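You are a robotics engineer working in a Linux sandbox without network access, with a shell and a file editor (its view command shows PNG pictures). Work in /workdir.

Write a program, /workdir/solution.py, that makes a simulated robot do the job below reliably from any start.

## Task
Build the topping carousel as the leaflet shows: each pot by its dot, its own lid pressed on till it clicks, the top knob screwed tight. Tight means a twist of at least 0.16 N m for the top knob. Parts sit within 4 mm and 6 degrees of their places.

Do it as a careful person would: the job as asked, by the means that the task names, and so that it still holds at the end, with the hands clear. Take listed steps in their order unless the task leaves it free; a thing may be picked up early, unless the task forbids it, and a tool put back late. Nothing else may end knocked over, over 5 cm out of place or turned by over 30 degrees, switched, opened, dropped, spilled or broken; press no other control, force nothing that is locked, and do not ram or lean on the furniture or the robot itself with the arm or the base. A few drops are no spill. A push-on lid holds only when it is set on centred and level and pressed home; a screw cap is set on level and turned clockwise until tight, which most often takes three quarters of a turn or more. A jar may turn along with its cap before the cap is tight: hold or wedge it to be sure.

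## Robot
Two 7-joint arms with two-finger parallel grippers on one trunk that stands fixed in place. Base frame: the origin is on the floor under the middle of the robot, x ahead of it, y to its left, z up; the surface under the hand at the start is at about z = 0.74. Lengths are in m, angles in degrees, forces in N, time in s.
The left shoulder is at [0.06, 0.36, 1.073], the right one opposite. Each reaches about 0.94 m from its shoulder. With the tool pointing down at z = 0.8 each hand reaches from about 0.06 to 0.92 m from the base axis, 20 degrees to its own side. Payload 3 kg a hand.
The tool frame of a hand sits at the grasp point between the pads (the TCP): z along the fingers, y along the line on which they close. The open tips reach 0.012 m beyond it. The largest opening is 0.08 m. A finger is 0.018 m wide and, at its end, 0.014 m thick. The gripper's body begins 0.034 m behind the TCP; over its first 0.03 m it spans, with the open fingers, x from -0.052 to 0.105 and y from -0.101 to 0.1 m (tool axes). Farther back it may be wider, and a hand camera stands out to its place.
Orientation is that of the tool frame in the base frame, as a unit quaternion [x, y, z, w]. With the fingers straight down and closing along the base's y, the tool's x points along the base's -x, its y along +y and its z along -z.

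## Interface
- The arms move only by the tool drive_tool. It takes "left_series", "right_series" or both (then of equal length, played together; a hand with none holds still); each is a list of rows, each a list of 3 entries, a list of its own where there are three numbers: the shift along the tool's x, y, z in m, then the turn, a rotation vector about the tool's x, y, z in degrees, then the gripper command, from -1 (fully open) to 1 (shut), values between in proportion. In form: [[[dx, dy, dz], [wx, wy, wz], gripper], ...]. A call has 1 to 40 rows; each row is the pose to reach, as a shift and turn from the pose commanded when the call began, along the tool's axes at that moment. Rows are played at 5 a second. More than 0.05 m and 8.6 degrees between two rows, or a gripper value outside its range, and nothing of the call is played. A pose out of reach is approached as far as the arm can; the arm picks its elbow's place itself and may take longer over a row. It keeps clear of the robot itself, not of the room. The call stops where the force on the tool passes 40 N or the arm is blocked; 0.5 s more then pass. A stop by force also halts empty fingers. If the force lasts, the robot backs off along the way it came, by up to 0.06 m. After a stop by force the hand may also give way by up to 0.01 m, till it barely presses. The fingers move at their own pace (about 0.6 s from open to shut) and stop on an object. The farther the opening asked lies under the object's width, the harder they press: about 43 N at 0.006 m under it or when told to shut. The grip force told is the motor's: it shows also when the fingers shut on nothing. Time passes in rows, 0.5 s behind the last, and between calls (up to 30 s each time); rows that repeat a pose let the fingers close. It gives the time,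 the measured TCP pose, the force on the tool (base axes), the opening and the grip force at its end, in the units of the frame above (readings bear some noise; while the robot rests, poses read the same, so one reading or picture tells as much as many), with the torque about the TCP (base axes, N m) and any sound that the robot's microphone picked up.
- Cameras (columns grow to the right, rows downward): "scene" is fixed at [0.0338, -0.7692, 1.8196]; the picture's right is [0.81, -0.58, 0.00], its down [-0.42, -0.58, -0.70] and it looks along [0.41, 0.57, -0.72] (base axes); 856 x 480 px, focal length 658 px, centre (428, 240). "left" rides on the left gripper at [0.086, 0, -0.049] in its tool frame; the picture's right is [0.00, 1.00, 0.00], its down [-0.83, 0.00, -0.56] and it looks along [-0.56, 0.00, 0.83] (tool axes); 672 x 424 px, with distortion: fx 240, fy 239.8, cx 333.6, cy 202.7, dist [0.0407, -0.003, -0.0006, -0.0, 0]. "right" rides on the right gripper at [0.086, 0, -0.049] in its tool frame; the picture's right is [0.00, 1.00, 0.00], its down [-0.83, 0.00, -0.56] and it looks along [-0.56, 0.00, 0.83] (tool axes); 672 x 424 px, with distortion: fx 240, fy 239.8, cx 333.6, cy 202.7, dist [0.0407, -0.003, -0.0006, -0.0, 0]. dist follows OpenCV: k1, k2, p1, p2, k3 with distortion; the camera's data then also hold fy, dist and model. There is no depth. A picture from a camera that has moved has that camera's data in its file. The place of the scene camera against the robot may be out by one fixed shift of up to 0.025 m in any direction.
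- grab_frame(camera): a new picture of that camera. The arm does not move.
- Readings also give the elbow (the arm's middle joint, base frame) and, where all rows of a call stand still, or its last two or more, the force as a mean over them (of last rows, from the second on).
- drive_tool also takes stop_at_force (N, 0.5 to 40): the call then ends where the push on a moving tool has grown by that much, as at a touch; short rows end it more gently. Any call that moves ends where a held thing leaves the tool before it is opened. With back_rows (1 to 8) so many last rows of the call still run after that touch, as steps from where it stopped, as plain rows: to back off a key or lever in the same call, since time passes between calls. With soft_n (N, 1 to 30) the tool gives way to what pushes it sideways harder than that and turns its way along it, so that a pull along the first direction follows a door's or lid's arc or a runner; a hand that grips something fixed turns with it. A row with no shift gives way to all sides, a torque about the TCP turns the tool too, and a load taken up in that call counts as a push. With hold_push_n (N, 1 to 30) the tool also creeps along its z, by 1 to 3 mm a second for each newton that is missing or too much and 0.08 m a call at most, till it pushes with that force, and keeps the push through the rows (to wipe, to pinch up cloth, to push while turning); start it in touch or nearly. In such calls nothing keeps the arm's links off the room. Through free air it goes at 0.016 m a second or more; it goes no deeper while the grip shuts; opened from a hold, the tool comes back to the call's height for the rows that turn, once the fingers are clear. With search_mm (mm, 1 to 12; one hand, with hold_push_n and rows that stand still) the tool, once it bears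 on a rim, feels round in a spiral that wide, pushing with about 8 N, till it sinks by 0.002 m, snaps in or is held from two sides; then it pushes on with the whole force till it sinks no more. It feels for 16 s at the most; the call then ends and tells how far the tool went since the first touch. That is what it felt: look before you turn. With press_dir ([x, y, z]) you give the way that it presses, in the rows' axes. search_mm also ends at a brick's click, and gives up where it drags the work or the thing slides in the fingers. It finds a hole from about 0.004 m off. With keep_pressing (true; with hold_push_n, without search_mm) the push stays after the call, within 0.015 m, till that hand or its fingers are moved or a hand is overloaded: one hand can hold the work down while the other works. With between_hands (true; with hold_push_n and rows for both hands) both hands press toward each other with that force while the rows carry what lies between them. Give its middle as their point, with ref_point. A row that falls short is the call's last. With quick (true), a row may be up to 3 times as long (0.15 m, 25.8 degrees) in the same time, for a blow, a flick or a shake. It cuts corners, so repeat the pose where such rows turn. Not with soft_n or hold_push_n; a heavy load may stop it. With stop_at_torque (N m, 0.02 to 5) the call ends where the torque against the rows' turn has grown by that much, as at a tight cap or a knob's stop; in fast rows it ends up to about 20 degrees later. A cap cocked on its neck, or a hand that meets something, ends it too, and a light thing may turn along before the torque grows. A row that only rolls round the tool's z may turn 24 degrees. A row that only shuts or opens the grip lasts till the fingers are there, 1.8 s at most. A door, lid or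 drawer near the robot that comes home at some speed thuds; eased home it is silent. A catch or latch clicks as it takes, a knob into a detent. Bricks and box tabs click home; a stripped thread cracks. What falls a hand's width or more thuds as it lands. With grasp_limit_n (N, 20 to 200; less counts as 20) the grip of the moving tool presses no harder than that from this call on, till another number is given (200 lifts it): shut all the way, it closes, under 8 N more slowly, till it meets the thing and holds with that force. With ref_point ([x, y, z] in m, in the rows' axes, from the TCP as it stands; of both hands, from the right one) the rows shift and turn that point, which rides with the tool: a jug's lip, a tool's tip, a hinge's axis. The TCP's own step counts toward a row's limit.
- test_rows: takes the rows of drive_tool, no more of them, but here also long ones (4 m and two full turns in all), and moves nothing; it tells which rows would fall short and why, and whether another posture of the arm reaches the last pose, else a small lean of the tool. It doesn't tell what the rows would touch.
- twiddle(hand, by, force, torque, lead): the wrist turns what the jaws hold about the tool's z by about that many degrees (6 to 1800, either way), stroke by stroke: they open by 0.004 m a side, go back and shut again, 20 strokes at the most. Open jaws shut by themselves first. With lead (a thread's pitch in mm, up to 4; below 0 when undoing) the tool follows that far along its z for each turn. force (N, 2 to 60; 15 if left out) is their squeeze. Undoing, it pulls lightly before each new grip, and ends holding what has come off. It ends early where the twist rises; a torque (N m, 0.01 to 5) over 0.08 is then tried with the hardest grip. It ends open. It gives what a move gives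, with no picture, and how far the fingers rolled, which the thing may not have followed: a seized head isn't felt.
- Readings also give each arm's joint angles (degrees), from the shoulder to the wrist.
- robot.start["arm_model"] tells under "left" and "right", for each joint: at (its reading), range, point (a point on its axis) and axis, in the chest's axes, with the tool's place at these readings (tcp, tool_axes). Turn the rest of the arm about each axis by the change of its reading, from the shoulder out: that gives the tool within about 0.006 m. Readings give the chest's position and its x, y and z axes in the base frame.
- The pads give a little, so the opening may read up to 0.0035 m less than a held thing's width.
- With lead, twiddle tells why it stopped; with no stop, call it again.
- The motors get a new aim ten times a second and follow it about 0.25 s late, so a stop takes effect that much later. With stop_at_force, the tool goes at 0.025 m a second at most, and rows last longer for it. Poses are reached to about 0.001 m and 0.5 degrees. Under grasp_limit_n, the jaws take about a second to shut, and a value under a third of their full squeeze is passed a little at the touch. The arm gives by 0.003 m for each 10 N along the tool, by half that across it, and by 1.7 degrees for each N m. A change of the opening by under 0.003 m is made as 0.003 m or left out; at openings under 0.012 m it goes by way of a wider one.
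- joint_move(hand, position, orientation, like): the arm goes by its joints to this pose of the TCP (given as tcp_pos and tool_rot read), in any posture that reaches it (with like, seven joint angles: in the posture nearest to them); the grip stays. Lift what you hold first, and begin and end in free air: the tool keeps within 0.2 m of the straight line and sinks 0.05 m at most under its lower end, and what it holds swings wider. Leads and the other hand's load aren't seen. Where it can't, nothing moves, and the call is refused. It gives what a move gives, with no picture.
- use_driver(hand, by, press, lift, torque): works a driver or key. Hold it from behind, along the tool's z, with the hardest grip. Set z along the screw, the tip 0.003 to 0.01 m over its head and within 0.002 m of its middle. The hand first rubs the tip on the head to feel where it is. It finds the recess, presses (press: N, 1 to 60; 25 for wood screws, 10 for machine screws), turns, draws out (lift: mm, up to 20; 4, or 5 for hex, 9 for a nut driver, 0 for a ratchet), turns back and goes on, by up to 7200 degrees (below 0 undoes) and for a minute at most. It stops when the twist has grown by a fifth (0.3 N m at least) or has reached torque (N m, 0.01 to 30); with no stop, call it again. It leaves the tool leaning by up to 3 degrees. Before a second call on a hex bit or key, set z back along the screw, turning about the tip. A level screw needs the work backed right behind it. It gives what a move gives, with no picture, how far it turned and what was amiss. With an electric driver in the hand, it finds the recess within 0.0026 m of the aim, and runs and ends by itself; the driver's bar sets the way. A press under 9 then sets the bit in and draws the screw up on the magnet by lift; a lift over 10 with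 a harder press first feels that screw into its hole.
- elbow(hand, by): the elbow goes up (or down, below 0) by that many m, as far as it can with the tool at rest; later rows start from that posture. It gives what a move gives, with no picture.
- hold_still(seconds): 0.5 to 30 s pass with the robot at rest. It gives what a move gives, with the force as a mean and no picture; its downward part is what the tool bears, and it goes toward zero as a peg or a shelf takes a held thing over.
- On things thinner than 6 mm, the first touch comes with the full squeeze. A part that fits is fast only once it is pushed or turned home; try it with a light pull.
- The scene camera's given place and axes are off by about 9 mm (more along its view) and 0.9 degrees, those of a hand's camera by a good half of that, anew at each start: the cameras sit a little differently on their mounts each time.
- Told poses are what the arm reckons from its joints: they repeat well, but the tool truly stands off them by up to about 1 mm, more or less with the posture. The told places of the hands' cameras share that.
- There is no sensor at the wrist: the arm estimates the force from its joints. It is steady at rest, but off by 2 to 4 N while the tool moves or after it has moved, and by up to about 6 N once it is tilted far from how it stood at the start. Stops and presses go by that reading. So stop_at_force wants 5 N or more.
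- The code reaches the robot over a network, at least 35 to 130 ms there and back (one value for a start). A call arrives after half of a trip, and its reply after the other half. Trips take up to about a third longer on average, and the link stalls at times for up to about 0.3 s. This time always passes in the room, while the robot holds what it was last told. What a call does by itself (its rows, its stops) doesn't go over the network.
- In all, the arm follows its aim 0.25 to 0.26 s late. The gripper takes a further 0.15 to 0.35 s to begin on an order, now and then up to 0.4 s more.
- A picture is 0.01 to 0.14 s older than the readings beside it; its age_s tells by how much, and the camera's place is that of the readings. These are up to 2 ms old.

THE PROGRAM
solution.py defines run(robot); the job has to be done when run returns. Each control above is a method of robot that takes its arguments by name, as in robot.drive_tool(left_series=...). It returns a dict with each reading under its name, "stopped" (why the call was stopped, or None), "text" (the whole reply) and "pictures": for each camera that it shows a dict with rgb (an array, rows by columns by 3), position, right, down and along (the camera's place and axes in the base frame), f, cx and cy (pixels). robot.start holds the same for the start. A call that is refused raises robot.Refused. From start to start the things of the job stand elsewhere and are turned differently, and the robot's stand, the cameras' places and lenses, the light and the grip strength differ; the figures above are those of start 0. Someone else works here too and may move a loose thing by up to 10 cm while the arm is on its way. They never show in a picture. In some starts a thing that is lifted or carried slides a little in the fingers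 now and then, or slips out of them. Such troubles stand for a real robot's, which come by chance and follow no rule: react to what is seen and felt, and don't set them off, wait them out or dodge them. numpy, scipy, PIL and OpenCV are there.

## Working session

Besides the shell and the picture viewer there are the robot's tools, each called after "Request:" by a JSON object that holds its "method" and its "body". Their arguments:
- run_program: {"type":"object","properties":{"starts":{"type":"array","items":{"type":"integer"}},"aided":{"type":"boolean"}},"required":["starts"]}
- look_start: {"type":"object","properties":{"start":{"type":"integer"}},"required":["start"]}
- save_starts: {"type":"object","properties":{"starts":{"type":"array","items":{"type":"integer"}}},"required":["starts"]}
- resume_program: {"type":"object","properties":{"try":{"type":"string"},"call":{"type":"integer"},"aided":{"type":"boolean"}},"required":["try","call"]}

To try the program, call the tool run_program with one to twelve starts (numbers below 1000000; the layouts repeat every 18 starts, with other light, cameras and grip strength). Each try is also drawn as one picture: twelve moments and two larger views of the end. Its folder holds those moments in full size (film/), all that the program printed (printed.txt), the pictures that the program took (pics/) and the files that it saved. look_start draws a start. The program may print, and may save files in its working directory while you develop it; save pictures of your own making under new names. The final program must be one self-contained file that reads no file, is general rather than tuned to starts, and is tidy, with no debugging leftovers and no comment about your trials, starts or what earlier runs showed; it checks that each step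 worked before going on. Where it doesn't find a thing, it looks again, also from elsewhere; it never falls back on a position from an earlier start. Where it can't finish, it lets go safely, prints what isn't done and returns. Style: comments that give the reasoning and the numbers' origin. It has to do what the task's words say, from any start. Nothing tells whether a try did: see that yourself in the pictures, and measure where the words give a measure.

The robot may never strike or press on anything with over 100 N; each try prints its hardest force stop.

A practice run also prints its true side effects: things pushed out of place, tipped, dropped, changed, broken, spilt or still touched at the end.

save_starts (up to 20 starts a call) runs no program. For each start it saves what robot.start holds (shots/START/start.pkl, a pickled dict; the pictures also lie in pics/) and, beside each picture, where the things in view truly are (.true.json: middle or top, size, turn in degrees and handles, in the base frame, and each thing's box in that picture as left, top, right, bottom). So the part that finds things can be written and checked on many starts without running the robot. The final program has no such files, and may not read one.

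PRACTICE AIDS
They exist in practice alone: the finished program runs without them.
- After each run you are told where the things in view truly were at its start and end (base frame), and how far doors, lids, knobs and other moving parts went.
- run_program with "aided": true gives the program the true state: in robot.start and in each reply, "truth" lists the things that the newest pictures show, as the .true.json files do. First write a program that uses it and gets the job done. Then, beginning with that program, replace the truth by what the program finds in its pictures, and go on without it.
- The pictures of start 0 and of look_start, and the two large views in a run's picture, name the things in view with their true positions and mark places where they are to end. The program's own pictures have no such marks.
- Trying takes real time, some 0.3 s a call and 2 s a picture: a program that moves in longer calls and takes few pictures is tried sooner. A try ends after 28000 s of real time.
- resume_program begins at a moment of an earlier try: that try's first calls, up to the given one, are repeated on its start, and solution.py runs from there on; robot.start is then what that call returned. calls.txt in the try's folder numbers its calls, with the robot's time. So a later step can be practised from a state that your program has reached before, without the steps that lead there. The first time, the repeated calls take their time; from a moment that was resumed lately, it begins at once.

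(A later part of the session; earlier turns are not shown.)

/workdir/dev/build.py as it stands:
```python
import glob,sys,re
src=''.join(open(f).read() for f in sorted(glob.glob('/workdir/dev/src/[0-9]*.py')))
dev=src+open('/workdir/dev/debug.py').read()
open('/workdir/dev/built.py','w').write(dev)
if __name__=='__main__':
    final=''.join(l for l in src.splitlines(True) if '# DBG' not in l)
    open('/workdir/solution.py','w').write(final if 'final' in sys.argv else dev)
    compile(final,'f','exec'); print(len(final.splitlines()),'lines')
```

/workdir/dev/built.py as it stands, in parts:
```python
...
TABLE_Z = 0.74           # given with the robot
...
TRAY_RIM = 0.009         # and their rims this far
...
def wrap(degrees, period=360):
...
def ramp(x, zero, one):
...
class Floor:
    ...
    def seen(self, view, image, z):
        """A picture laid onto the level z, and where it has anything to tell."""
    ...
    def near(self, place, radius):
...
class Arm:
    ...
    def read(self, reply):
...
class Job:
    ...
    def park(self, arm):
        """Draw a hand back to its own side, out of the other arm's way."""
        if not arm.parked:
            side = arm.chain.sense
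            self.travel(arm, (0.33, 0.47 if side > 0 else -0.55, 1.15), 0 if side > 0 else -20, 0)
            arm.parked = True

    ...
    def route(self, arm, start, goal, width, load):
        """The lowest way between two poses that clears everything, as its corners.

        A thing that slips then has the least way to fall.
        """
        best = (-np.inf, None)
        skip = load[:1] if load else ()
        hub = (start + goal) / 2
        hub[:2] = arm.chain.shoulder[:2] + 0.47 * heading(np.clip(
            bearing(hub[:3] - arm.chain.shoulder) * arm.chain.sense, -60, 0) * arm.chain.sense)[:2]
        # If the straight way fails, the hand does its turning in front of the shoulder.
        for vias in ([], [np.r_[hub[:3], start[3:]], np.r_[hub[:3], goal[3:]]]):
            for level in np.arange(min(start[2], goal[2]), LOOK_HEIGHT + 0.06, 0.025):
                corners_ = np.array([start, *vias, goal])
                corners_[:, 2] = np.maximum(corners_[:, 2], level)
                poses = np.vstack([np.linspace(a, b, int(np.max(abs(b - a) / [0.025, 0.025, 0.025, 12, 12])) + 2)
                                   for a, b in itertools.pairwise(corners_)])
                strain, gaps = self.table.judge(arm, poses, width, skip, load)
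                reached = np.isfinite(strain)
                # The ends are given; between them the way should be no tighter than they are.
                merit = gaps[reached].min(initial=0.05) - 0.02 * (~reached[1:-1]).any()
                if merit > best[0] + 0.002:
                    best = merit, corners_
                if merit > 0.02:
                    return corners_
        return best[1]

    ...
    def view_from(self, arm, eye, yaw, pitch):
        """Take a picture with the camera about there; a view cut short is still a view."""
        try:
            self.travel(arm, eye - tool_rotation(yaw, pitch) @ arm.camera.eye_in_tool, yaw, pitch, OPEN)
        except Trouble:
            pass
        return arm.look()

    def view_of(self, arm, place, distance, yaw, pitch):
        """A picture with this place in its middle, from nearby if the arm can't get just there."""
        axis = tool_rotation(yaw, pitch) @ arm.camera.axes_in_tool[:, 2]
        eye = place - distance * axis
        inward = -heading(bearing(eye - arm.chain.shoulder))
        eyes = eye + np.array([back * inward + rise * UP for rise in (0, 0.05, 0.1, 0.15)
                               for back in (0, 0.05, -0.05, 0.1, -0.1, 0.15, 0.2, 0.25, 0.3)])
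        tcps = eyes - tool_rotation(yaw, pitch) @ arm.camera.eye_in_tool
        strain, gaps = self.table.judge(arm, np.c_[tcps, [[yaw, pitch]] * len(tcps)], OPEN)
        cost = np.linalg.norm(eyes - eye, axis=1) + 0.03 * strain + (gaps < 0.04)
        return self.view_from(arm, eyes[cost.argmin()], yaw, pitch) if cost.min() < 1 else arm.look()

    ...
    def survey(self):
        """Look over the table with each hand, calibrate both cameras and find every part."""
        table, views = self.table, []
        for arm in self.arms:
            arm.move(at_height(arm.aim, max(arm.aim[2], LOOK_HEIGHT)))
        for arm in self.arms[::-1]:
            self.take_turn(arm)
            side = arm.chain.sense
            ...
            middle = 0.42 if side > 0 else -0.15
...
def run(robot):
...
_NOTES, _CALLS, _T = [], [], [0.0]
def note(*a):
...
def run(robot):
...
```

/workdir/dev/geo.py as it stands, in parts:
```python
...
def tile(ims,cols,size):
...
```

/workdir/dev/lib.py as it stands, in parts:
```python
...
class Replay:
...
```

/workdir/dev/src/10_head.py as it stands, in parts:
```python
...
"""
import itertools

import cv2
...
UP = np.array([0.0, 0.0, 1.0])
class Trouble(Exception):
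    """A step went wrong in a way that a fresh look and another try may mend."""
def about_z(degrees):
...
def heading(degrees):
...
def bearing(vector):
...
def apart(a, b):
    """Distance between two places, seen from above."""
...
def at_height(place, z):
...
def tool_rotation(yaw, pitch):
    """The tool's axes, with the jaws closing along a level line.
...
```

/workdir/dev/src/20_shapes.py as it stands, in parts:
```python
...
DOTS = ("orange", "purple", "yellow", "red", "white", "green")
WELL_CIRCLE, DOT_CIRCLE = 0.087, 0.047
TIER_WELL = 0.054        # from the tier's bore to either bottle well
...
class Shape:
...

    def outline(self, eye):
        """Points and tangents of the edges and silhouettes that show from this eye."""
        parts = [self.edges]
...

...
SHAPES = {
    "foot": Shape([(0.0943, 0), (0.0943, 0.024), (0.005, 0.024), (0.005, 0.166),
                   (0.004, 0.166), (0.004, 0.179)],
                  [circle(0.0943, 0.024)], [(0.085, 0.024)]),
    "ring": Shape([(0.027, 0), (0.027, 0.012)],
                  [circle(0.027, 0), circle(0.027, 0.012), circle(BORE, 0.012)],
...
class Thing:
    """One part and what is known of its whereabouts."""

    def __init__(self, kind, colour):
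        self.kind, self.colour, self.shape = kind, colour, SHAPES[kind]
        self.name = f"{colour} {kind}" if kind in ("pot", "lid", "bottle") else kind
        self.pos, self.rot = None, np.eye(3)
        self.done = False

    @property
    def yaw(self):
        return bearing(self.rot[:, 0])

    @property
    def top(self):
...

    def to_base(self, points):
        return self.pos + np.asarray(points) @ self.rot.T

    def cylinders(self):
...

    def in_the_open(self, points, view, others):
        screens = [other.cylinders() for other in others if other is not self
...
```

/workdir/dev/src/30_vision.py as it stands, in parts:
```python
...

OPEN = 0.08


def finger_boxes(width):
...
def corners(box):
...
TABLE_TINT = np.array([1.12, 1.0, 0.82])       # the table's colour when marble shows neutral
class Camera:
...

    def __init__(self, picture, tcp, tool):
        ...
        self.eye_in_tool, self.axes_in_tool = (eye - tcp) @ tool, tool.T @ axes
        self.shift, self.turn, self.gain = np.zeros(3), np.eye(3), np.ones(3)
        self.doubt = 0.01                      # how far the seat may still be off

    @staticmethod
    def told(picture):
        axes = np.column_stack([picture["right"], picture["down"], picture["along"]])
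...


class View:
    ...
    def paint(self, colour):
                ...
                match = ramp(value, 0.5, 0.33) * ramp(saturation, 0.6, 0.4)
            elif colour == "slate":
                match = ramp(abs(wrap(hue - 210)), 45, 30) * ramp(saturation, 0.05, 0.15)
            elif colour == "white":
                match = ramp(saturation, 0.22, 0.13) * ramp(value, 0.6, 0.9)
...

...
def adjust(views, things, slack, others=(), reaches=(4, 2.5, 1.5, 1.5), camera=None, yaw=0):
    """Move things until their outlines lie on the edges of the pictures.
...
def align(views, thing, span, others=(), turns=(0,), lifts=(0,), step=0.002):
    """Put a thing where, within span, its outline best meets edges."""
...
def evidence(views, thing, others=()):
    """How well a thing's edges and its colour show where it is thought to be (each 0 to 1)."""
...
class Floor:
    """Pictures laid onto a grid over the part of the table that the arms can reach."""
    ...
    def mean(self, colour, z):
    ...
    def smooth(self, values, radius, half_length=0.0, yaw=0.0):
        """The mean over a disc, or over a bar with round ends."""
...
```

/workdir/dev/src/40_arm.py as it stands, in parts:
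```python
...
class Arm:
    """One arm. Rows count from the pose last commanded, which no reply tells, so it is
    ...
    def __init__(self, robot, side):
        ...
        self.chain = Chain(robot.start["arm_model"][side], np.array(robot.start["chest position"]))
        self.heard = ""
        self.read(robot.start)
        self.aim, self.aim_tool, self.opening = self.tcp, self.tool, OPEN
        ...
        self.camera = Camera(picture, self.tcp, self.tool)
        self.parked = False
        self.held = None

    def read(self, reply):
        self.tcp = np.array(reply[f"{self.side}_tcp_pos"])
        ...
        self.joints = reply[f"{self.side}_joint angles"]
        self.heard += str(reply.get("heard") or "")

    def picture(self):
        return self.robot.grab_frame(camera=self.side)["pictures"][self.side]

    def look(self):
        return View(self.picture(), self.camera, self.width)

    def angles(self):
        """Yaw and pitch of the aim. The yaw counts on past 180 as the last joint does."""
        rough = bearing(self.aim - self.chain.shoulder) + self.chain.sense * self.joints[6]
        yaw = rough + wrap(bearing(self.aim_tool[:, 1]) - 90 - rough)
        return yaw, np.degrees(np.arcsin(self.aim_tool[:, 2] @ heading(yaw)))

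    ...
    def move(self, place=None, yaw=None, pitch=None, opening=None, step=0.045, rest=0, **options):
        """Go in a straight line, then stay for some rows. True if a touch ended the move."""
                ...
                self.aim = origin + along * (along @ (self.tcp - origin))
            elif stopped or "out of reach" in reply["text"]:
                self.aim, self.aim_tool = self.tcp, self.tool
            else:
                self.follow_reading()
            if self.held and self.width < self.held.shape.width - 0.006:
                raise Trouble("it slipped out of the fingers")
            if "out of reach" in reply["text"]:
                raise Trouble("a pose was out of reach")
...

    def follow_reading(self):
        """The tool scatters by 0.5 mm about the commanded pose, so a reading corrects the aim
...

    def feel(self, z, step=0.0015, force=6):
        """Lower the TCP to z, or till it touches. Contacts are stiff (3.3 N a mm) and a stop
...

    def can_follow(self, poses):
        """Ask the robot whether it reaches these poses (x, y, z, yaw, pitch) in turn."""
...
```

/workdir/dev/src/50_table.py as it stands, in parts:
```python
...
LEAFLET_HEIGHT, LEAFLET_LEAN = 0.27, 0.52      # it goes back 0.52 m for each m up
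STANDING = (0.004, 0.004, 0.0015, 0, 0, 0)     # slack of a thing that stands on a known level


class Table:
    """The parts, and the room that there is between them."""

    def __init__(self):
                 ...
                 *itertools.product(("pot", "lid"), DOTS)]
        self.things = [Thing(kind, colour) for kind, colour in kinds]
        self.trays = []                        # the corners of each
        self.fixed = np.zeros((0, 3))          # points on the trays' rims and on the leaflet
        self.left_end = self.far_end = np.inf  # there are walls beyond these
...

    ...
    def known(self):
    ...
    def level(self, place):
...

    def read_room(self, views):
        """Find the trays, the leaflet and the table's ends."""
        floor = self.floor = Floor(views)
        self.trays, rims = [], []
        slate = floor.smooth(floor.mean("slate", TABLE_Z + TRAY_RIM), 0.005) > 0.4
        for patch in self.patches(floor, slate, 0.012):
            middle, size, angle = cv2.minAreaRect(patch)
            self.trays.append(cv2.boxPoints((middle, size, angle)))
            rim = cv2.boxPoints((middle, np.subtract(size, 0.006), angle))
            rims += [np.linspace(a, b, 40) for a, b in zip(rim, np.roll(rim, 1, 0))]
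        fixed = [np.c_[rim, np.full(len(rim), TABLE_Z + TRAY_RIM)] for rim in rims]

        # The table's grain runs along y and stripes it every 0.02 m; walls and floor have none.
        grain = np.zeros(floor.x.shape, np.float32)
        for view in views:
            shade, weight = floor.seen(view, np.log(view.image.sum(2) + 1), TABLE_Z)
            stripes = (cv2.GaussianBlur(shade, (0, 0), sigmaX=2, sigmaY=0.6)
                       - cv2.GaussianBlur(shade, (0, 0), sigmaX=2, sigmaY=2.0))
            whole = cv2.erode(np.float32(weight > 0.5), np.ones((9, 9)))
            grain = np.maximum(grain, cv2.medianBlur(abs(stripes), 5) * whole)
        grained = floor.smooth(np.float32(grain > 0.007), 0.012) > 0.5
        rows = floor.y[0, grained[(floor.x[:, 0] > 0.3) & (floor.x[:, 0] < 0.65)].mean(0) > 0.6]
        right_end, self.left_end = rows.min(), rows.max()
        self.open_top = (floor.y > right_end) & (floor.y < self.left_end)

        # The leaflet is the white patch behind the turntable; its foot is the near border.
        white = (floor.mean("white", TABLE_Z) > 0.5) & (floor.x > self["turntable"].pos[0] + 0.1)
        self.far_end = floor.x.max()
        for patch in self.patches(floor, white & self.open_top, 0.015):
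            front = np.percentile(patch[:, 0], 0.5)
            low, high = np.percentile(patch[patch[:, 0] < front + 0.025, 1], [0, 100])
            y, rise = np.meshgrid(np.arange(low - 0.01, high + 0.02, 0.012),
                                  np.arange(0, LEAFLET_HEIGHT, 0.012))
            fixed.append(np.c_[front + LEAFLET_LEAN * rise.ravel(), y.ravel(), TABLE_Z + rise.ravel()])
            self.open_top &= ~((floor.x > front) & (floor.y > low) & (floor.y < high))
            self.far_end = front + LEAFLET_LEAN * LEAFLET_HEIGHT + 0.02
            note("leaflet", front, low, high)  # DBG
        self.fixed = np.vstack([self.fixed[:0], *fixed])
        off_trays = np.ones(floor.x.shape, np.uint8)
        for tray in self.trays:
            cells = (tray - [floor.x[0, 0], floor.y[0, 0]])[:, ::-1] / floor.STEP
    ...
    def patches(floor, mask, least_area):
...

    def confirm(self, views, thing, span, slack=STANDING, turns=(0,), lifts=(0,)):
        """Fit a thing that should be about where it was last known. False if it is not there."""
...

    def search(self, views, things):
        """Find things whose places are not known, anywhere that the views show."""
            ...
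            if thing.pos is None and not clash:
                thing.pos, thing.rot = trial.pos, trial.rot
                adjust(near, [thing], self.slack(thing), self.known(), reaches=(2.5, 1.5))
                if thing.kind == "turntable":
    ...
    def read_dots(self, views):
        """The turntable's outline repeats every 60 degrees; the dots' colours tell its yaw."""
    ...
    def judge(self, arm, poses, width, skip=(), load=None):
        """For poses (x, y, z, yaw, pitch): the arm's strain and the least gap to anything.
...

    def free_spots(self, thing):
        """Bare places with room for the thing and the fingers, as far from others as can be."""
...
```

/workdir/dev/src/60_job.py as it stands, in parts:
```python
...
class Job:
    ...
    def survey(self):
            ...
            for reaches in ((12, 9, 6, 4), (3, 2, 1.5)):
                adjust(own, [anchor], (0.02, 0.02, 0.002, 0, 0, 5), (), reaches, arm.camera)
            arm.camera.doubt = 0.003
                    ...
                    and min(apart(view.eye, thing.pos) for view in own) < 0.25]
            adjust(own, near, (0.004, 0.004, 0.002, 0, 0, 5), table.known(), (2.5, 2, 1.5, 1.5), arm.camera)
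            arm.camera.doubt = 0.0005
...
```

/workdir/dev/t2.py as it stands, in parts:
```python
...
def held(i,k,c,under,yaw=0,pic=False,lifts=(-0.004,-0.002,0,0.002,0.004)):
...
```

View /workdir/dev/m.png

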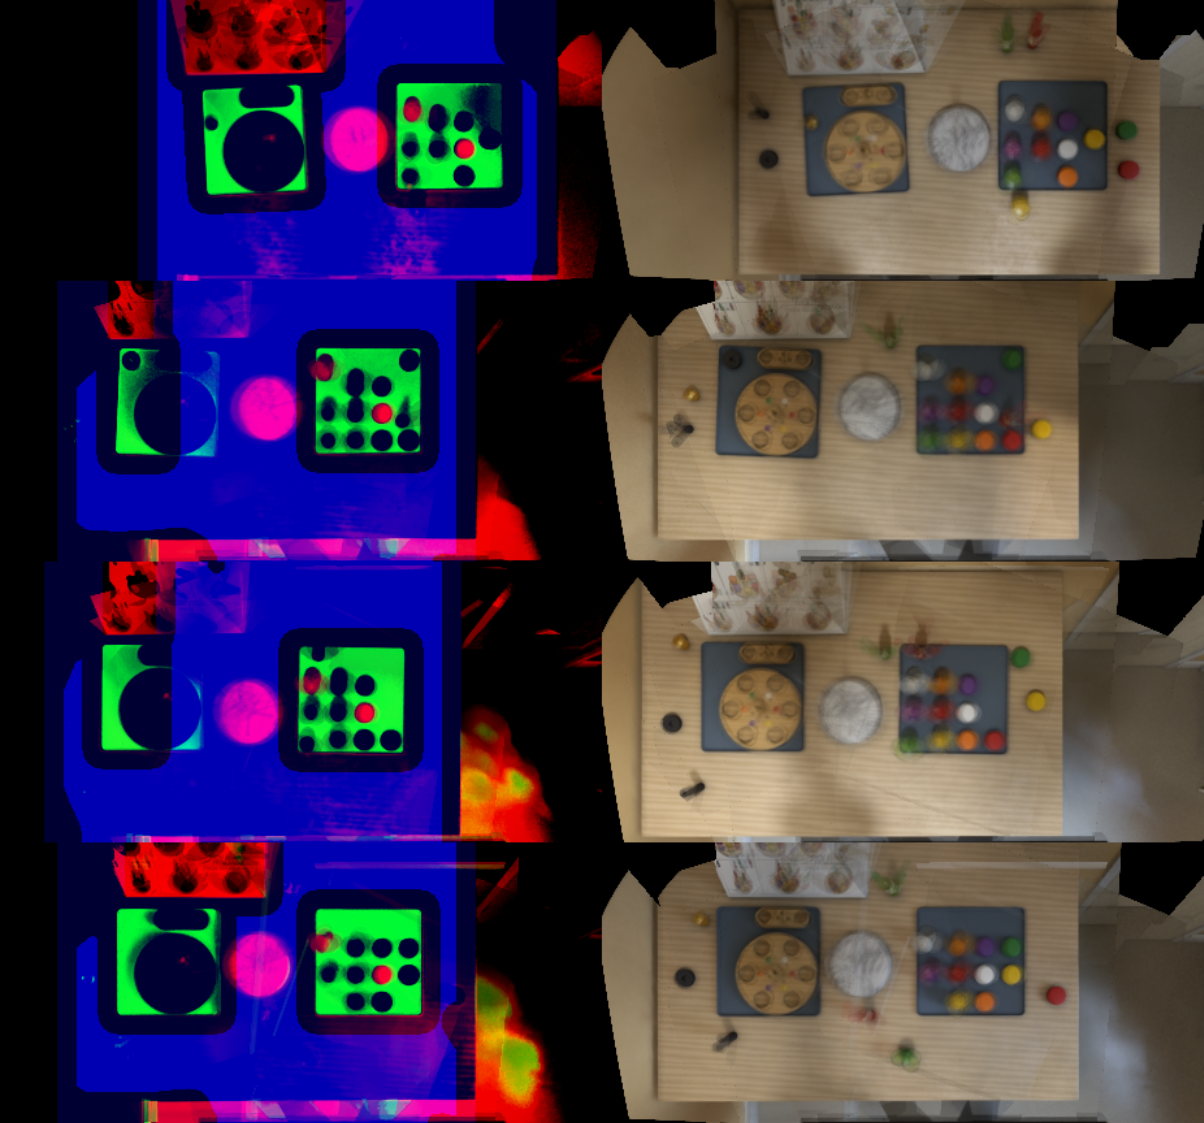

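```bash
cd /workdir/dev && cat > t6.py <<'E'
from lib import *
out=[]
for d in sys.argv[1:]:
    R=Replay(d); built._NOTES.clear(); job=built.run(R); T=job.table; f=T.floor
    laid=[f.seen(v,np.log(v.image*v.camera.gain.astype(np.float32)+1),TABLE_Z) for v in f.views]
    L=sum(i*w[...,None] for i,w in laid)/(sum(w for _,w in laid)+1e-3)[...,None]
    cool=L[...,2]-L[...,0]
    med=np.median(cool[(f.x>0.3)&(f.x<0.95)&T.open_top],)
    row=np.median(cool[(f.x[:,0]>0.3)&(f.x[:,0]<0.48)],0)
    c=cv2.applyColorMap(np.uint8(np.clip((cool+0.7)*255/1.1,0,255)),cv2.COLORMAP_TURBO)
    c2=cv2.applyColorMap(np.uint8(np.clip((cool-row+0.2)*255/0.8,0,255)),cv2.COLORMAP_TURBO)
    out.append(np.hstack([c,c2])[::-1,::-1])
    tt=T['turntable'].pos
    for nm,p in dict(leafL=(tt[0]+0.25,tt[1]+0.12),leafR=(tt[0]+0.25,tt[1]-0.15),trayL=(tt[0],tt[1]+0.15),trayR=(tt[0]+0.12,tt[1]-0.11),tabL=(tt[0]+0.25,tt[1]+0.3),tabM=(tt[0]+0.2,tt[1]-0.2),tabN=(0.35,0.2)).items():
        m=f.near(p,0.012); print(nm,'%.2f %.2f'%(np.median(cool[m]),np.median(L[m].max(1))),end='; ')
    print()
cv2.imwrite('m.png',cv2.resize(np.vstack(out),None,fx=1.0,fy=1.0))
E
python3 t6.py ../runs/013_start{4,6,7,8}
```

```text
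leafL -0.09 4.75; leafR -0.03 4.93; trayL 0.24 4.26; trayR 0.26 4.26; tabL -0.62 4.36; tabM -0.42 4.84; tabN -0.28 5.05; 
leafL -0.18 4.92; leafR -0.44 4.57; trayL 0.13 4.23; trayR 0.05 3.92; tabL -0.56 4.81; tabM -0.55 4.72; tabN -0.27 5.15; 
leafL -0.35 4.85; leafR -0.46 4.56; trayL 0.19 4.51; trayR -0.02 3.86; tabL -0.54 4.95; tabM -0.64 4.74; tabN -0.29 5.26; 
leafL -0.03 4.79; leafR 0.01 4.87; trayL 0.13 4.08; trayR 0.13 3.94; tabL -0.47 4.72; tabM -0.40 4.81; tabN -0.29 5.14; 
```

View /workdir/dev/m.png

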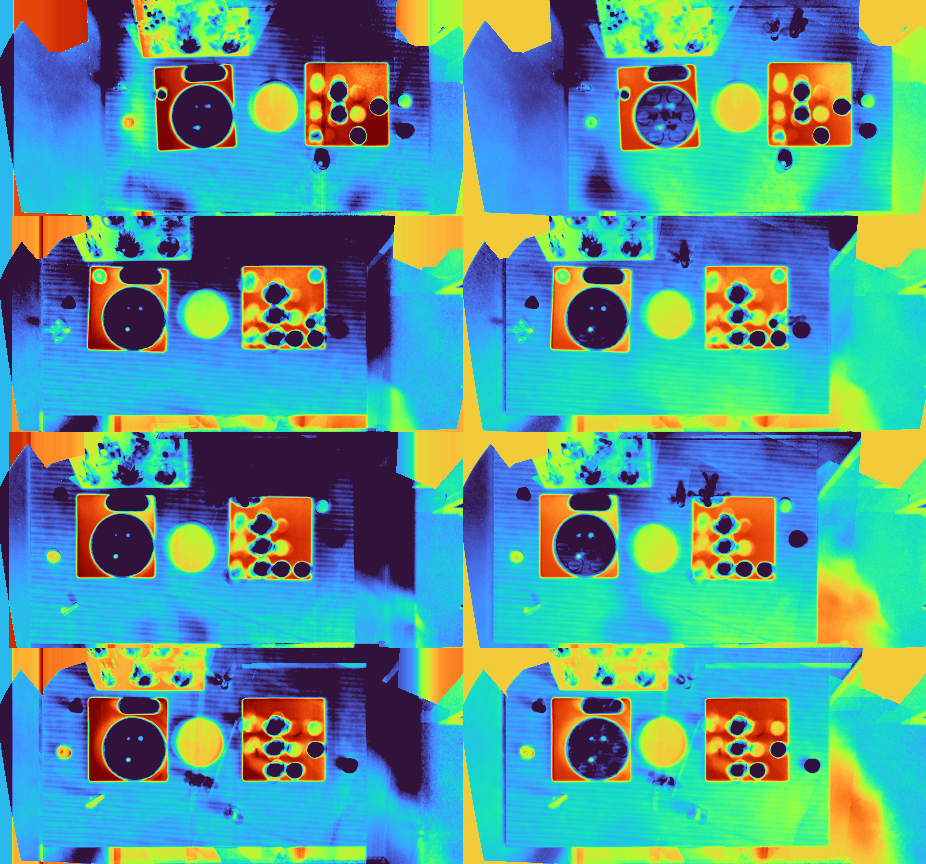

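```bash
cd /workdir/dev && python3 - <<'E'
import re
p='src/50_table.py'; s=open(p).read()
a=s.index('    def read_room(self, views):'); b=s.index('    @staticmethod\n    def patches')
s=s[:a]+'''    def read_room(self, views):
        """Find the table's ends, the trays and the leaflet."""
        floor = self.floor = Floor(views)
        laid = [floor.seen(view, np.log(view.image * view.camera.gain + 1), TABLE_Z) for view in views]

        # The table's grain runs along y and stripes it every 0.02 m; walls and floor have none.
        grain = np.zeros(floor.x.shape, np.float32)
        for shade, weight in laid:
            fine, coarse = (cv2.GaussianBlur(np.float32(shade.mean(2)), (0, 0), sigmaX=2, sigmaY=blur)
                            for blur in (0.6, 2.0))
            whole = cv2.erode(np.float32(weight > 0.5), np.ones((9, 9)))
            grain = np.maximum(grain, cv2.medianBlur(abs(fine - coarse), 5) * whole)
        grained = floor.smooth(np.float32(grain > 0.007), 0.012) > 0.5
        across = grained[(floor.x[:, 0] > 0.3) & (floor.x[:, 0] < 0.65)].mean(0) > 0.6
        right_end, self.left_end = np.percentile(floor.y[0, across], [0, 100])
        self.open_top = (floor.y > right_end) & (floor.y < self.left_end) & (floor.x > 0.25)

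        # The logarithm of blue over red is about -0.3 to -0.7 on the table, above 0 on a tray.
        cool = (sum((shade[..., 2] - shade[..., 0]) * weight for shade, weight in laid)
                - 0.1) / (sum(weight for _, weight in laid) + 0.1)
        slate = (cool > -0.12) & self.open_top & (floor.x < self["turntable"].pos[0] + 0.215)
        if self["foot"].pos is not None:
            slate &= ~floor.near(self["foot"].pos, 0.11)
        fixed = [np.zeros((0, 3))]
        for patch in self.patches(floor, slate, 0.012):
            middle, size, angle = cv2.minAreaRect(patch)
            if min(size) > 0.25:               # both trays are about 0.32 m square
                self.trays.append(cv2.boxPoints((middle, size, angle)))
                rim = cv2.boxPoints((middle, np.subtract(size, 0.006), angle))
                fixed += [np.c_[np.linspace(a, b, 40), np.full(40, TABLE_Z + TRAY_RIM)]
                          for a, b in zip(rim, np.roll(rim, 1, 0))]

        # The leaflet stands behind the trays, 0.2 to 0.4 cooler than the table beside it.
        behind = floor.x > max(tray[:, 0].max() for tray in self.trays) if self.trays else floor.x > 0.8
        paper = (cool > np.median(cool[:, across], 1)[:, None] + 0.16) & behind & self.open_top
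        self.far_end = floor.x.max()
        for patch in self.patches(floor, paper, 0.02):
            front = np.percentile(patch[:, 0], 1)
            low, high = np.percentile(patch[patch[:, 0] < front + 0.03, 1], [0, 100])
            y, rise = np.meshgrid(np.arange(low - 0.01, high + 0.02, 0.012),
                                  np.arange(0, LEAFLET_HEIGHT, 0.012))
            fixed.append(np.c_[front + LEAFLET_LEAN * rise.ravel(), y.ravel(), TABLE_Z + rise.ravel()])
            self.open_top &= ~((floor.x > front) & (floor.y > low) & (floor.y < high))
            self.far_end = front + LEAFLET_LEAN * LEAFLET_HEIGHT + 0.02
            note("leaflet", front, low, high)  # DBG
        self.fixed = np.vstack(fixed)
        off_trays = np.ones(floor.x.shape, np.uint8)
        for tray in self.trays:
            cells = (tray - [floor.x[0, 0], floor.y[0, 0]])[:, ::-1] / floor.STEP
            cv2.fillConvexPoly(off_trays, cells.round().astype(np.int32), 0)
        self.bare = ((floor.smooth(np.float32(off_trays * self.open_top), 0.06) > 0.999)
                     & (floor.smooth(np.float32(grained), 0.08) > 0.85))
        self.maps = slate, paper  # DBG
        note("room", right_end, self.left_end, self.far_end, [np.round(cv2.minAreaRect(tray)[0] + cv2.minAreaRect(tray)[1], 3) for tray in self.trays])  # DBG

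'''+s[b:]
open(p,'w').write(s)
p='src/30_vision.py'; s=open(p).read()
s=s.replace('''            elif colour == "slate":
                match = ramp(abs(wrap(hue - 210)), 45, 30) * ramp(saturation, 0.05, 0.15)
''','')
open(p,'w').write(s)
p='src/60_job.py'; s=open(p).read()
s=s.replace("(0.02, 0.02, 0.002, 0, 0, 5)","(0.02, 0.02, 0, 0, 0, 5)").replace("""            adjust(own, near, (0.004, 0.004, 0.002, 0, 0, 5)""","""            for thing in near:
                thing.pos[2] = table.level(thing.pos)
            adjust(own, near, (0.004, 0.004, 0, 0, 0, 5)""")
open(p,'w').write(s)
E
sed -i "s/m=np.dstack(\[.*/m=np.dstack([T.maps[1],T.maps[0],T.bare*0.5+T.open_top*0.2])*255; print([l for l in built._NOTES if 'room' in l or 'leaflet' in l or 'seat' in l][-4:])/" t5.py; python3 t5.py ../runs/013_start{4,6,7,8}
```

```text
../runs/013_start4 [] {'spacer': [3.5, 0.5, -2.8], 'red bottle': [3.3, 1.6, 0.4], 'green bottle': [1.5, 2.5, 1.8], 'red lid': [2.4, -2.1, 0.9], 'green lid': [1.8, -1.5, -0.0]}
[' 32   48.4 leaflet 0.836 0.082 0.53', ' 32   48.4 room -0.618 0.678 0.9964 [array([0.631, 0.319, 0.331, 0.311]), array([ 0.642, -0.286,  0.336,  0.332])]', ' 32   48.4 seat left [1.9294 2.9643 1.0532] [-0.3062  0.0753 -0.0747]', ' 32   48.4 seat right [ 0.8672 -4.3245  4.7107] [ 0.606   0.4352 -0.5645]']
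../runs/013_start6 [] {'red bottle': [-0.6, 1.9, 1.4], 'green bottle': [-1.0, -0.0, 1.8]}
[' 64   48.1 leaflet 0.872 0.334 0.77', ' 64   48.1 room -0.366 0.926 1.0324 [array([0.688, 0.59 , 0.313, 0.336]), array([ 0.694, -0.034,  0.328,  0.332])]', ' 64   48.1 seat left [-1.015  -1.0444  4.2978] [0.1328 0.2828 0.3886]', ' 64   48.1 seat right [ 2.498  -0.9676  7.7748] [-0.3171 -0.2546  0.0914]']
../runs/013_start7 [] {'ring': [0.3, -2.3, -0.0], 'spacer': [1.5, -5.7, -0.6]}
[' 96   48.8 leaflet 0.832 0.346 0.794', ' 96   48.8 room -0.322 0.958 0.9924 [array([0.636, 0.02 , 0.332, 0.328]), array([0.644, 0.636, 0.308, 0.328])]', ' 96   48.8 seat left [ 1.5782 -2.7642 -5.226 ] [0.1251 0.2543 0.0724]', ' 96   48.8 seat right [ 1.1478  7.3114 -5.4265] [ 0.3633 -0.3448 -0.0133]']
../runs/013_start8 [] {'green pot': [2.7, 2.4, 0.0], 'spacer': [-1.1, -1.7, -4.0], 'green bottle': [1.5, 2.2, -0.8]}
['128   46.8 leaflet 0.888 0.282 0.722', '128   46.8 room -0.37 0.918 1.0484 [array([ 0.696, -0.036,  0.332,  0.336]), array([0.694, 0.586, 0.328, 0.309])]', '128   46.8 seat left [ 0.421   3.6882 -0.8191] [-0.4382  0.0842  0.0982]', '128   46.8 seat right [  5.2272   6.8966 -14.987 ] [ 0.3823 -0.2304 -0.1123]']
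```

```bash
cd /workdir && python3 - <<'E'
import pickle
d=pickle.load(open('shots/0/start.pkl','rb'))
print(d['arm_model']['left']['range'])
s,c=pickle.load(open('runs/013_start4/calls.pkl','rb'))
print(c[7][2]['text']); print(c[7][2].keys())
E
grep -n -B2 -A12 "twiddle\|search_mm" runs/010_start0/solution.py | head -120
```

```text
[[-164.0, 164.0], [-99.0, 99.0], [-164.0, 164.0], [6.0, 174.0], [-164.0, 164.0], [-33.0, 179.0], [-209.0, 119.0]]
time_s: 13.8
left_tcp_pos: [0.3296, 0.47, 1.15]
left_tool_rot: [-0.001, 1.0, 0.0, 0.0]
left_contact_force: [0.0, -1.1, 0.6]
left_torque: [0.13, 0.29, -0.05]
left_width: 0.0801
left_grasp_force: 0.1
left_joint angles: [9.7, -55.0, -22.7, 148.7, -18.5, 84.4, -1.9]
left_elbow: [-0.1472, 0.4281, 1.317]
right_tcp_pos: [0.6715, -0.0324, 1.1154]
right_tool_rot: [0.951, -0.17, 0.256, 0.044]
right_contact_force: [0.4, -0.7, 0.0]
right_torque: [0.03, -0.07, -0.16]
right_width: 0.0801
right_grasp_force: 0.1
right_joint angles: [5.2, 17.5, 31.4, 97.6, -41.2, 55.5, -105.3]
right_elbow: [0.218, -0.3018, 1.353]
right joints allow a turn about the tool's z of: [230.0, -110.0]
chest position: [0.0, -0.0002, 1.073]
chest axes: [[1.0, 0.0, 0.0001], [0.0, 1.0, 0.0001], [-0.0001, -0.0001, 1.0]]
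dict_keys(['stopped', 'text', 'time_s', 'left_tcp_pos', 'left_tool_rot', 'left_contact_force', 'left_torque', 'left_width', 'left_grasp_force', 'left_joint angles', 'left_elbow', 'right_tcp_pos', 'right_tool_rot', 'right_contact_force', 'right_torque', 'right_width', 'right_grasp_force', 'right_joint angles', 'right_elbow', "right joints allow a turn about the tool's z of", 'chest position', 'chest axes', 'pictures'])
57-    L=Arm(robot,'left')
58-    for k in range(3):
59:        d=robot.twiddle(hand='left',by=720,force=20,torque=0.25,lead=1.0); L.upd(d); print(d['text'], {k:v for k,v in d.items() if not k.startswith(('left','right','text','chest'))}); L.pic('twiddled')
60-        if d['stopped'] or abs(d.get('fingers rolled',0))<700: break
61-    L.cp=L.p.copy(); L.cR=L.R.copy(); x=L.R[:,0]; L.yaw=np.degrees(np.arctan2(-x[1],-x[0])); 
62-    if L.yaw>90: L.yaw-=360
63-    print(L.yaw)
64-    L.grip(0.07); L.go(P(S,1.05)); L.pic('knob done'); L.cp=L.p.copy()
65-    L.go(P(S,1.05),-20)
66-    c=[0.832,0.0385]
67-    L.go(P(c,1.05),-20,25); L.go(P(c,0.89)); L.pic('bottle'); L.grip(0.05); L.go(P(c,0.822),step=0.02,hold=1); L.grip(0); L.pic('bottle held'); under=0.082
68-    w=S+[-0.003,0.054]
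69-    L.go(P(c,1.04)); L.go(P(w,1.04),0); L.pic('bottle above'); L.go(P(w,0.895+under),hold=1); L.go(P(w,0.87+under),step=0.001,stop_at_force=5,say='bottle down'); L.pic('bottle in'); L.grip(0.05); L.go(P(w,1.08)); L.pic('done')
70-    for p,y,t in (([0.934,-0.163,0.822],12,(30,35,40,45,50,60)),):
71-        R=Arm(robot,'right')
```

```bash
cd /workdir && grep -n "search_mm\|knob" runs/009_start0/solution.py runs/010_start0/solution.py runs/008_start0/solution.py | cut -c1-420 | head -12; grep -i -A3 "knob\|search" runs/009_start0/printed.txt | cut -c1-400 | head -40
```

```text
runs/009_start0/solution.py:60:        d=L.go(hold=1,hold_push_n=10,search_mm=4,press_dir=(L.cR.T@[0,0,-1]).tolist(),say='search')
runs/009_start0/solution.py:102:    L.go(P(c,1.0)); L.go(P(c,0.83)); L.pic('knob'); L.go(P(c,0.756),step=0.02,hold=1); L.grip(0); L.pic('knob held'); under=0.016
runs/009_start0/solution.py:103:    L.go(P(c,0.98)); L.go(P(S,0.98)); L.go(P(S,0.945),hold=1); L.pic('knob above')
runs/009_start0/solution.py:104:    L.go(P(S,0.915),step=0.001,stop_at_force=5,say='knob touch'); L.pic('knob touch')
runs/009_start0/solution.py:107:    L.cp=L.p.copy(); L.cR=L.R.copy(); L.grip(0.07); L.go(P(S,1.05)); L.pic('knob done')
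runs/010_start0/solution.py:64:    L.grip(0.07); L.go(P(S,1.05)); L.pic('knob done'); L.cp=L.p.copy()
runs/008_start0/solution.py:61:        d=L.go(hold=1,hold_push_n=10,search_mm=4,press_dir=(L.cR.T@[0,0,-1]).tolist(),say='search')
search left t 37.3 cmd [0.6213 0.129  0.9221] -> [0.6212 0.1285 0.8419] F [-2.0, -2.9, 0.1] T [-0.01, 0.01, 0.21] w 0.0519 gf 43.3 
ring lower left t 39.2 cmd [0.6212 0.1285 0.824 ] -> [0.6217 0.1291 0.8242] F [-1.5, -1.3, 0.9] T [-0.19, -0.01, 0.15] w 0.0519 gf 42.5 
grip left t 40.6 cmd [0.6212 0.1285 0.824 ] -> [0.6211 0.1282 0.8242] F [-1.3, -1.5, 0.7] T [-0.16, -0.03, 0.17] w 0.0699 gf 0.0 
grip left t 48.8 cmd [0.6047 0.4074 0.7765] -> [0.6053 0.4071 0.7765] F [-0.8, -0.2, 0.7] T [-0.18, -0.11, -0.15] w 0.0338 gf 43.1 
--
search left t 232.8 cmd [0.6213 0.129  0.9348] -> [0.6208 0.1296 0.9051] F [-2.8, 0.2, 0.7] T [-0.29, -0.31, 0.12] w 0.025 gf 41.1 the left tool went since the first touch: [0.0007, 0.0002, 0.0001]|stopped in row 2 (left hand): it sank and bears again, or is held from two sides; the commanded pose is now the measured one
tier lower left t 234.0 cmd [0.6208 0.1296 0.89  ] -> [0.621  0.1299 0.9052] F [-2.8, -0.1, 0.7] T [-0.27, -0.35, 0.13] w 0.025 gf 41.6 stopped in row 3 (left hand): touch
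grip left t 235.7 cmd [0.6208 0.1296 0.9052] -> [0.6211 0.1298 0.9052] F [-2.4, -0.3, 0.0] T [-0.28, -0.34, 0.13] w 0.0601 gf 0.0 
grip left t 245.0 cmd [0.6619 0.6615 0.756 ] -> [0.6626 0.6616 0.7546] F [-1.5, -1.0, 0.0] T [-0.18, -0.23, 0.07] w 0.0313 gf 42.9 
--
knob touch left t 255.1 cmd [0.6213 0.129  0.915 ] -> [0.6235 0.1295 0.932 ] F [-1.3, -2.1, 1.5] T [0.04, -0.13, 0.16] w 0.0313 gf 43.3 stopped in row 15 (left hand): touch
time_s: 298.5
left_tcp_pos: [0.6217, 0.1296, 0.9298]
left_tool_rot: [1.0, -0.005, -0.003, -0.001]
```

```bash
cd /workdir/dev && python3 - <<'E'
p='src/20_shapes.py'; s=open(p).read()
s=s.replace('''    def outline(self, eye):
        """Points and tangents of the edges''','''    def grip_at(self, pitch):
        """A leaning finger dips with its corner, so the TCP has to be that much higher."""
        lean = np.radians(abs(pitch))
        return self.grip + 0.009 * np.sin(lean) - 0.012 * (1 - np.cos(lean))

    def outline(self, eye):
        """Points and tangents of the edges''')
s=s.replace('''        self.done = False

''','''        self.done = self.doubted = False

''')
s=s.replace('''    def to_base(self, points):''','''    @property
    def tilt(self):
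        return np.degrees(np.arccos(min(self.rot[2, 2], 1)))

    def to_base(self, points):''')
open(p,'w').write(s)

p='src/40_arm.py'; s=open(p).read()
s=s.replace('''        self.heard = ""
        self.read(robot.start)''','''        self.heard, self.parked = "", False
        self.held = self.hold = None           # a thing, and its place and axes in the tool frame
        self.read(robot.start)''')
s=s.replace('''        self.parked = False
        self.held = None

''','''
''')
s=s.replace('''        self.heard += str(reply.get("heard") or "")
''','''        self.heard += str(reply.get("heard") or "")
        if self.held:
            self.held.pos = self.tcp + self.tool @ self.hold[0]
            self.held.rot = self.tool @ self.hold[1]

    def take(self, thing):
        """From now on the thing rides with the tool, as it lies now."""
        self.held, self.hold = thing, ((thing.pos - self.tcp) @ self.tool, self.tool.T @ thing.rot)

    def tcp_for(self, place, tool=None):
        """Where the TCP has to be to put the held thing's underside at this place."""
        return place - (self.aim_tool if tool is None else tool) @ self.hold[0]
''')
s=s.replace('''            if self.held and self.width < self.held.shape.width - 0.006:
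                raise Trouble("it slipped out of the fingers")
            if "out of reach"''','''            self.check_hold()
            if "out of reach"''')
s=s.replace('''            elif stopped or "out of reach" in reply["text"]:
''','''            elif stopped or "out of reach" in reply["text"] or "search_mm" in options:
''')
s=s.replace('''    def follow_reading(self):''','''    def check_hold(self):
        if self.held and self.width < self.held.shape.width - 0.006:
            self.held.doubted, self.held = True, None
            raise Trouble("it slipped out of the fingers")

    def follow_reading(self):''')
a=s.index('    def feel(self'); b=s.index('    def can_follow')
s=s[:a]+'''    def lower(self, z, step=0.0015, force=6):
        """Lower the held thing's underside to z, or till it touches. Contacts are stiff
        (3.3 N a mm) and a stop comes 0.3 s late, hence the short steps."""
        return self.move(self.tcp_for(at_height(self.aim + self.aim_tool @ self.hold[0], z)),
                         step=step, stop_at_force=force)

    def rise(self, by):
        self.move(self.aim + by * UP, step=0.025, rest=1)

    def let_go(self):
        """Open no wider than it takes: the neighbours are close."""
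        thing, self.held = self.held, None
        self.move(opening=thing.shape.width + CLEARANCE, rest=2)

'''+s[b:]
open(p,'w').write(s)

p='src/30_vision.py'; s=open(p).read()
s=s.replace('''OPEN = 0.08
''','''OPEN = 0.08
CLEARANCE = 0.016        # how much wider than a part the fingers open to pass it
''')
open(p,'w').write(s)

p='src/50_table.py'; s=open(p).read()
s=s.replace('''class Table:
''','''SPINDLE_TIP = TABLE_Z + SHAPES["foot"].height
# Height above the table of each part that goes on the spindle: the parts below it, added up.
STACK = {"ring": 0.024, "turntable": 0.036, "spacer": 0.076, "tier": 0.136, "knob": 0.166}


class Table:
''').replace('''level


SPINDLE''','''level
SPINDLE''')
s=s.replace('''    def read_room(self, views):''','''    def base(self):
        """The part of the carousel that shows best where it stands and how it is turned."""
        return self["turntable" if self["turntable"].done else "foot"]

    def seat(self, thing):
        """The part that a thing goes onto, the thing's place there, and the height of the
        rim or tip that it has to get past."""
        if thing.kind == "pot":
            guide = self["turntable"]
            well = WELL_CIRCLE * heading(60 * DOTS.index(thing.colour))
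            return guide, guide.to_base(well + 0.0045 * UP), guide.pos[2] + 0.014
        if thing.kind == "lid":
            guide = self[f"{thing.colour} pot"]
            return guide, guide.pos + 0.0323 * UP, guide.top
        if thing.kind == "bottle":
            # The leaflet has the red bottle over the orange pot, the green one over the red pot.
            guide = self["tier"]
            side = np.sign(guide.rot[:, 0] @ self["turntable"].rot[:, 0])
            side *= 1 if thing.colour == "red" else -1
            return guide, guide.to_base([side * TIER_WELL, 0, 0.003]), guide.pos[2] + 0.014
        guide = self["tier"] if thing.kind == "knob" else self.base()
        return guide, at_height(guide.pos, TABLE_Z + STACK[thing.kind]), SPINDLE_TIP

    def turn_due(self, thing):
        """By how much a thing has to be turned on its way, and after what angle that repeats."""
        if thing.kind == "tier":               # it lies along the line from orange to red
            return self["turntable"].yaw - thing.yaw, 180
        return 0, 360 if thing.kind == "turntable" else YAW_STEP

    def read_room(self, views):''')
s=s.replace('''STANDING = (0.004''','''YAW_STEP = 10                                  # grips are chosen among yaws this far apart
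STANDING = (0.004''')
a=s.index('    def confirm(self'); b=s.index('    def search(self')
s=s[:a]+'''    def confirm(self, views, thing, span, slack=None, turns=(0,), lifts=(0,)):
        """Fit a thing that should be about where it was last known. False if it is not there."""
        before = thing.pos, thing.rot
        align(views, thing, span, self.known(), turns, lifts, step=max(0.0015, span / 25))
        adjust(views, [thing], slack or self.slack(thing), self.known())
        edges, colour = evidence(views, thing, self.known())
        note("confirm", thing.name, thing.pos, ((thing.pos - before[0]) * 1000).round(1), "yaw %.1f tilt %.1f e %.2f c %.2f" % (thing.yaw, thing.tilt, edges, colour))  # DBG
        if edges > 0.22 and colour > 0.3:
            thing.doubted = False
            return True
        thing.pos, thing.rot = before
        return False

    def confirm_base(self, views):
        """Follow the carousel: its turntable spins at a touch, and the whole may be moved."""
        base = self.base()
        pos, rot = base.pos, base.rot
        spins = base.kind == "turntable"
        slack = (0.004, 0.004, 0, 0, 0, 5 * spins)
        for span, turns in ((0.005, range(-6, 7, 2)), (0.11, range(-30, 30, 4))):
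            if self.confirm(views, base, span, slack, turns if spins else (0,)):
                break
        else:
            return False
        if spins:
            self.read_dots(views)
        turn = base.rot @ rot.T
        for thing in self.known():
            if thing.done and thing is not base:
                thing.pos, thing.rot = base.pos + turn @ (thing.pos - pos), turn @ thing.rot
        return True

    def watch(self, view, skip=()):
        """Mark loose things that lie in plain view and yet don't show their colour there."""
        for thing in self.known():
            steep = apart(view.eye, thing.pos) < 1.5 * (view.eye[2] - thing.top)
            if steep and not thing.done and thing not in skip and thing.in_plain_view(view, self.known()):
                if evidence([view], thing, self.known())[1] < 0.25:
                    note("doubt", thing.name, evidence([view], thing, self.known()))  # DBG
                    thing.doubted = True

'''+s[b:]
s=s.replace('''                thing.pos, thing.rot = trial.pos, trial.rot
''','''                thing.pos, thing.rot, thing.doubted = trial.pos, trial.rot, False
''')
s=s.replace('''        self.things = [Thing(kind, colour) for kind, colour in kinds]
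''','''        self.things = [Thing(kind, colour) for kind, colour in kinds]
        self["foot"].done = True               # it stays where it stands
''')
open(p,'w').write(s)

p='src/20_shapes.py'; s=open(p).read()
s=s.replace('''    def in_the_open(self''','''    def in_plain_view(self, view, others):
        whole = self.shape.outline((view.eye - self.pos) @ self.rot)
        return len(self.outline(view, others)[0]) > 0.7 * len(whole)

    def in_the_open(self''')
open(p,'w').write(s)
E
cat > src/60_job.py <<'E'
# ---------------------------------------------------------------------------- the job

LOOK_HEIGHT = 1.1        # at this height the hand is clear of everything on the table
HOVER = 0.075            # from this far above a grip or seat the camera sees past the fingers
TRIES = 6

ORDER = ("ring", "turntable",
         *(f"{colour} {kind}" for kind in ("pot", "lid")
           for colour in ("yellow", "purple", "orange", "green", "white", "red")),
         "spacer", "tier", "knob", "green bottle", "red bottle")

# Pitches at which a part can be put in its place, best first. The spindle stands 0.155 m out of
# the foot, so for the low parts the hand leans and lets it pass between palm and camera.
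PITCHES = {"ring": (-40,), "turntable": (-40,), "spacer": (-40,), "knob": (0,), "tier": (0, 15, 30),
           "pot": (0, -15, 15, 30), "lid": (0, -15, 15), "bottle": (0, 20, 35, 50)}
TABLE_PITCHES = (0, 20, 35, 50, -20)
SPINDLE_ROOM = 0.095     # so much of the spindle may stand above the TCP of the leaning hand

Grip = collections.namedtuple("Grip", "arm pitch yaw end_yaw")


class Job:
    def __init__(self, robot):
        self.robot, self.table = robot, Table()
        self.arms = [Arm(robot, "left"), Arm(robot, "right")]
        self.failed = []                       # grips that went wrong with the present part
        self.gripped = None                    # the picture taken as the fingers closed

    # ------------------------------------------------------------------------ getting about

    def park(self, arm):
        """Draw a hand back to its own side, out of the other arm's way."""
        if not arm.parked:
            left = arm.side == "left"
            self.travel(arm, (0.33, 0.47 if left else -0.55, 1.15), 0 if left else -20, 0)
            arm.parked = True

    def take_turn(self, arm):
        for other in self.arms:
            if other is not arm:
                self.park(other)

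    def route(self, arm, start, goal):
        """The lowest way between two poses that clears everything, as its corners.

        A thing that slips then has the least way to fall.
        """
        load = (arm.held, arm.tcp[2] - arm.held.pos[2]) if arm.held else None
        width, skip = (arm.width, [arm.held]) if arm.held else (OPEN, [])
        hub, side = (start + goal) / 2, arm.chain.sense
        inward = np.clip(side * bearing(hub[:3] - arm.chain.shoulder), -60, 0)
        hub[:2] = (arm.chain.shoulder + 0.47 * heading(side * inward))[:2]
        best = (-np.inf, None)
        # If the straight way fails, the hand does its turning in front of the shoulder.
        for vias in ([], [np.r_[hub[:3], start[3:]], np.r_[hub[:3], goal[3:]]]):
            for level in np.arange(min(start[2], goal[2], LOOK_HEIGHT), LOOK_HEIGHT + 0.06, 0.025):
                way = np.array([start, *vias, goal])
                way[:, 2] = np.maximum(way[:, 2], level)
                poses = np.vstack([np.linspace(a, b, int(max(abs(b - a) / [0.025, 0.025, 0.025, 12, 12])) + 2)
                                   for a, b in itertools.pairwise(way)])
                strain, gaps = self.table.judge(arm, poses, width, skip, load)
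                reached = np.isfinite(strain)
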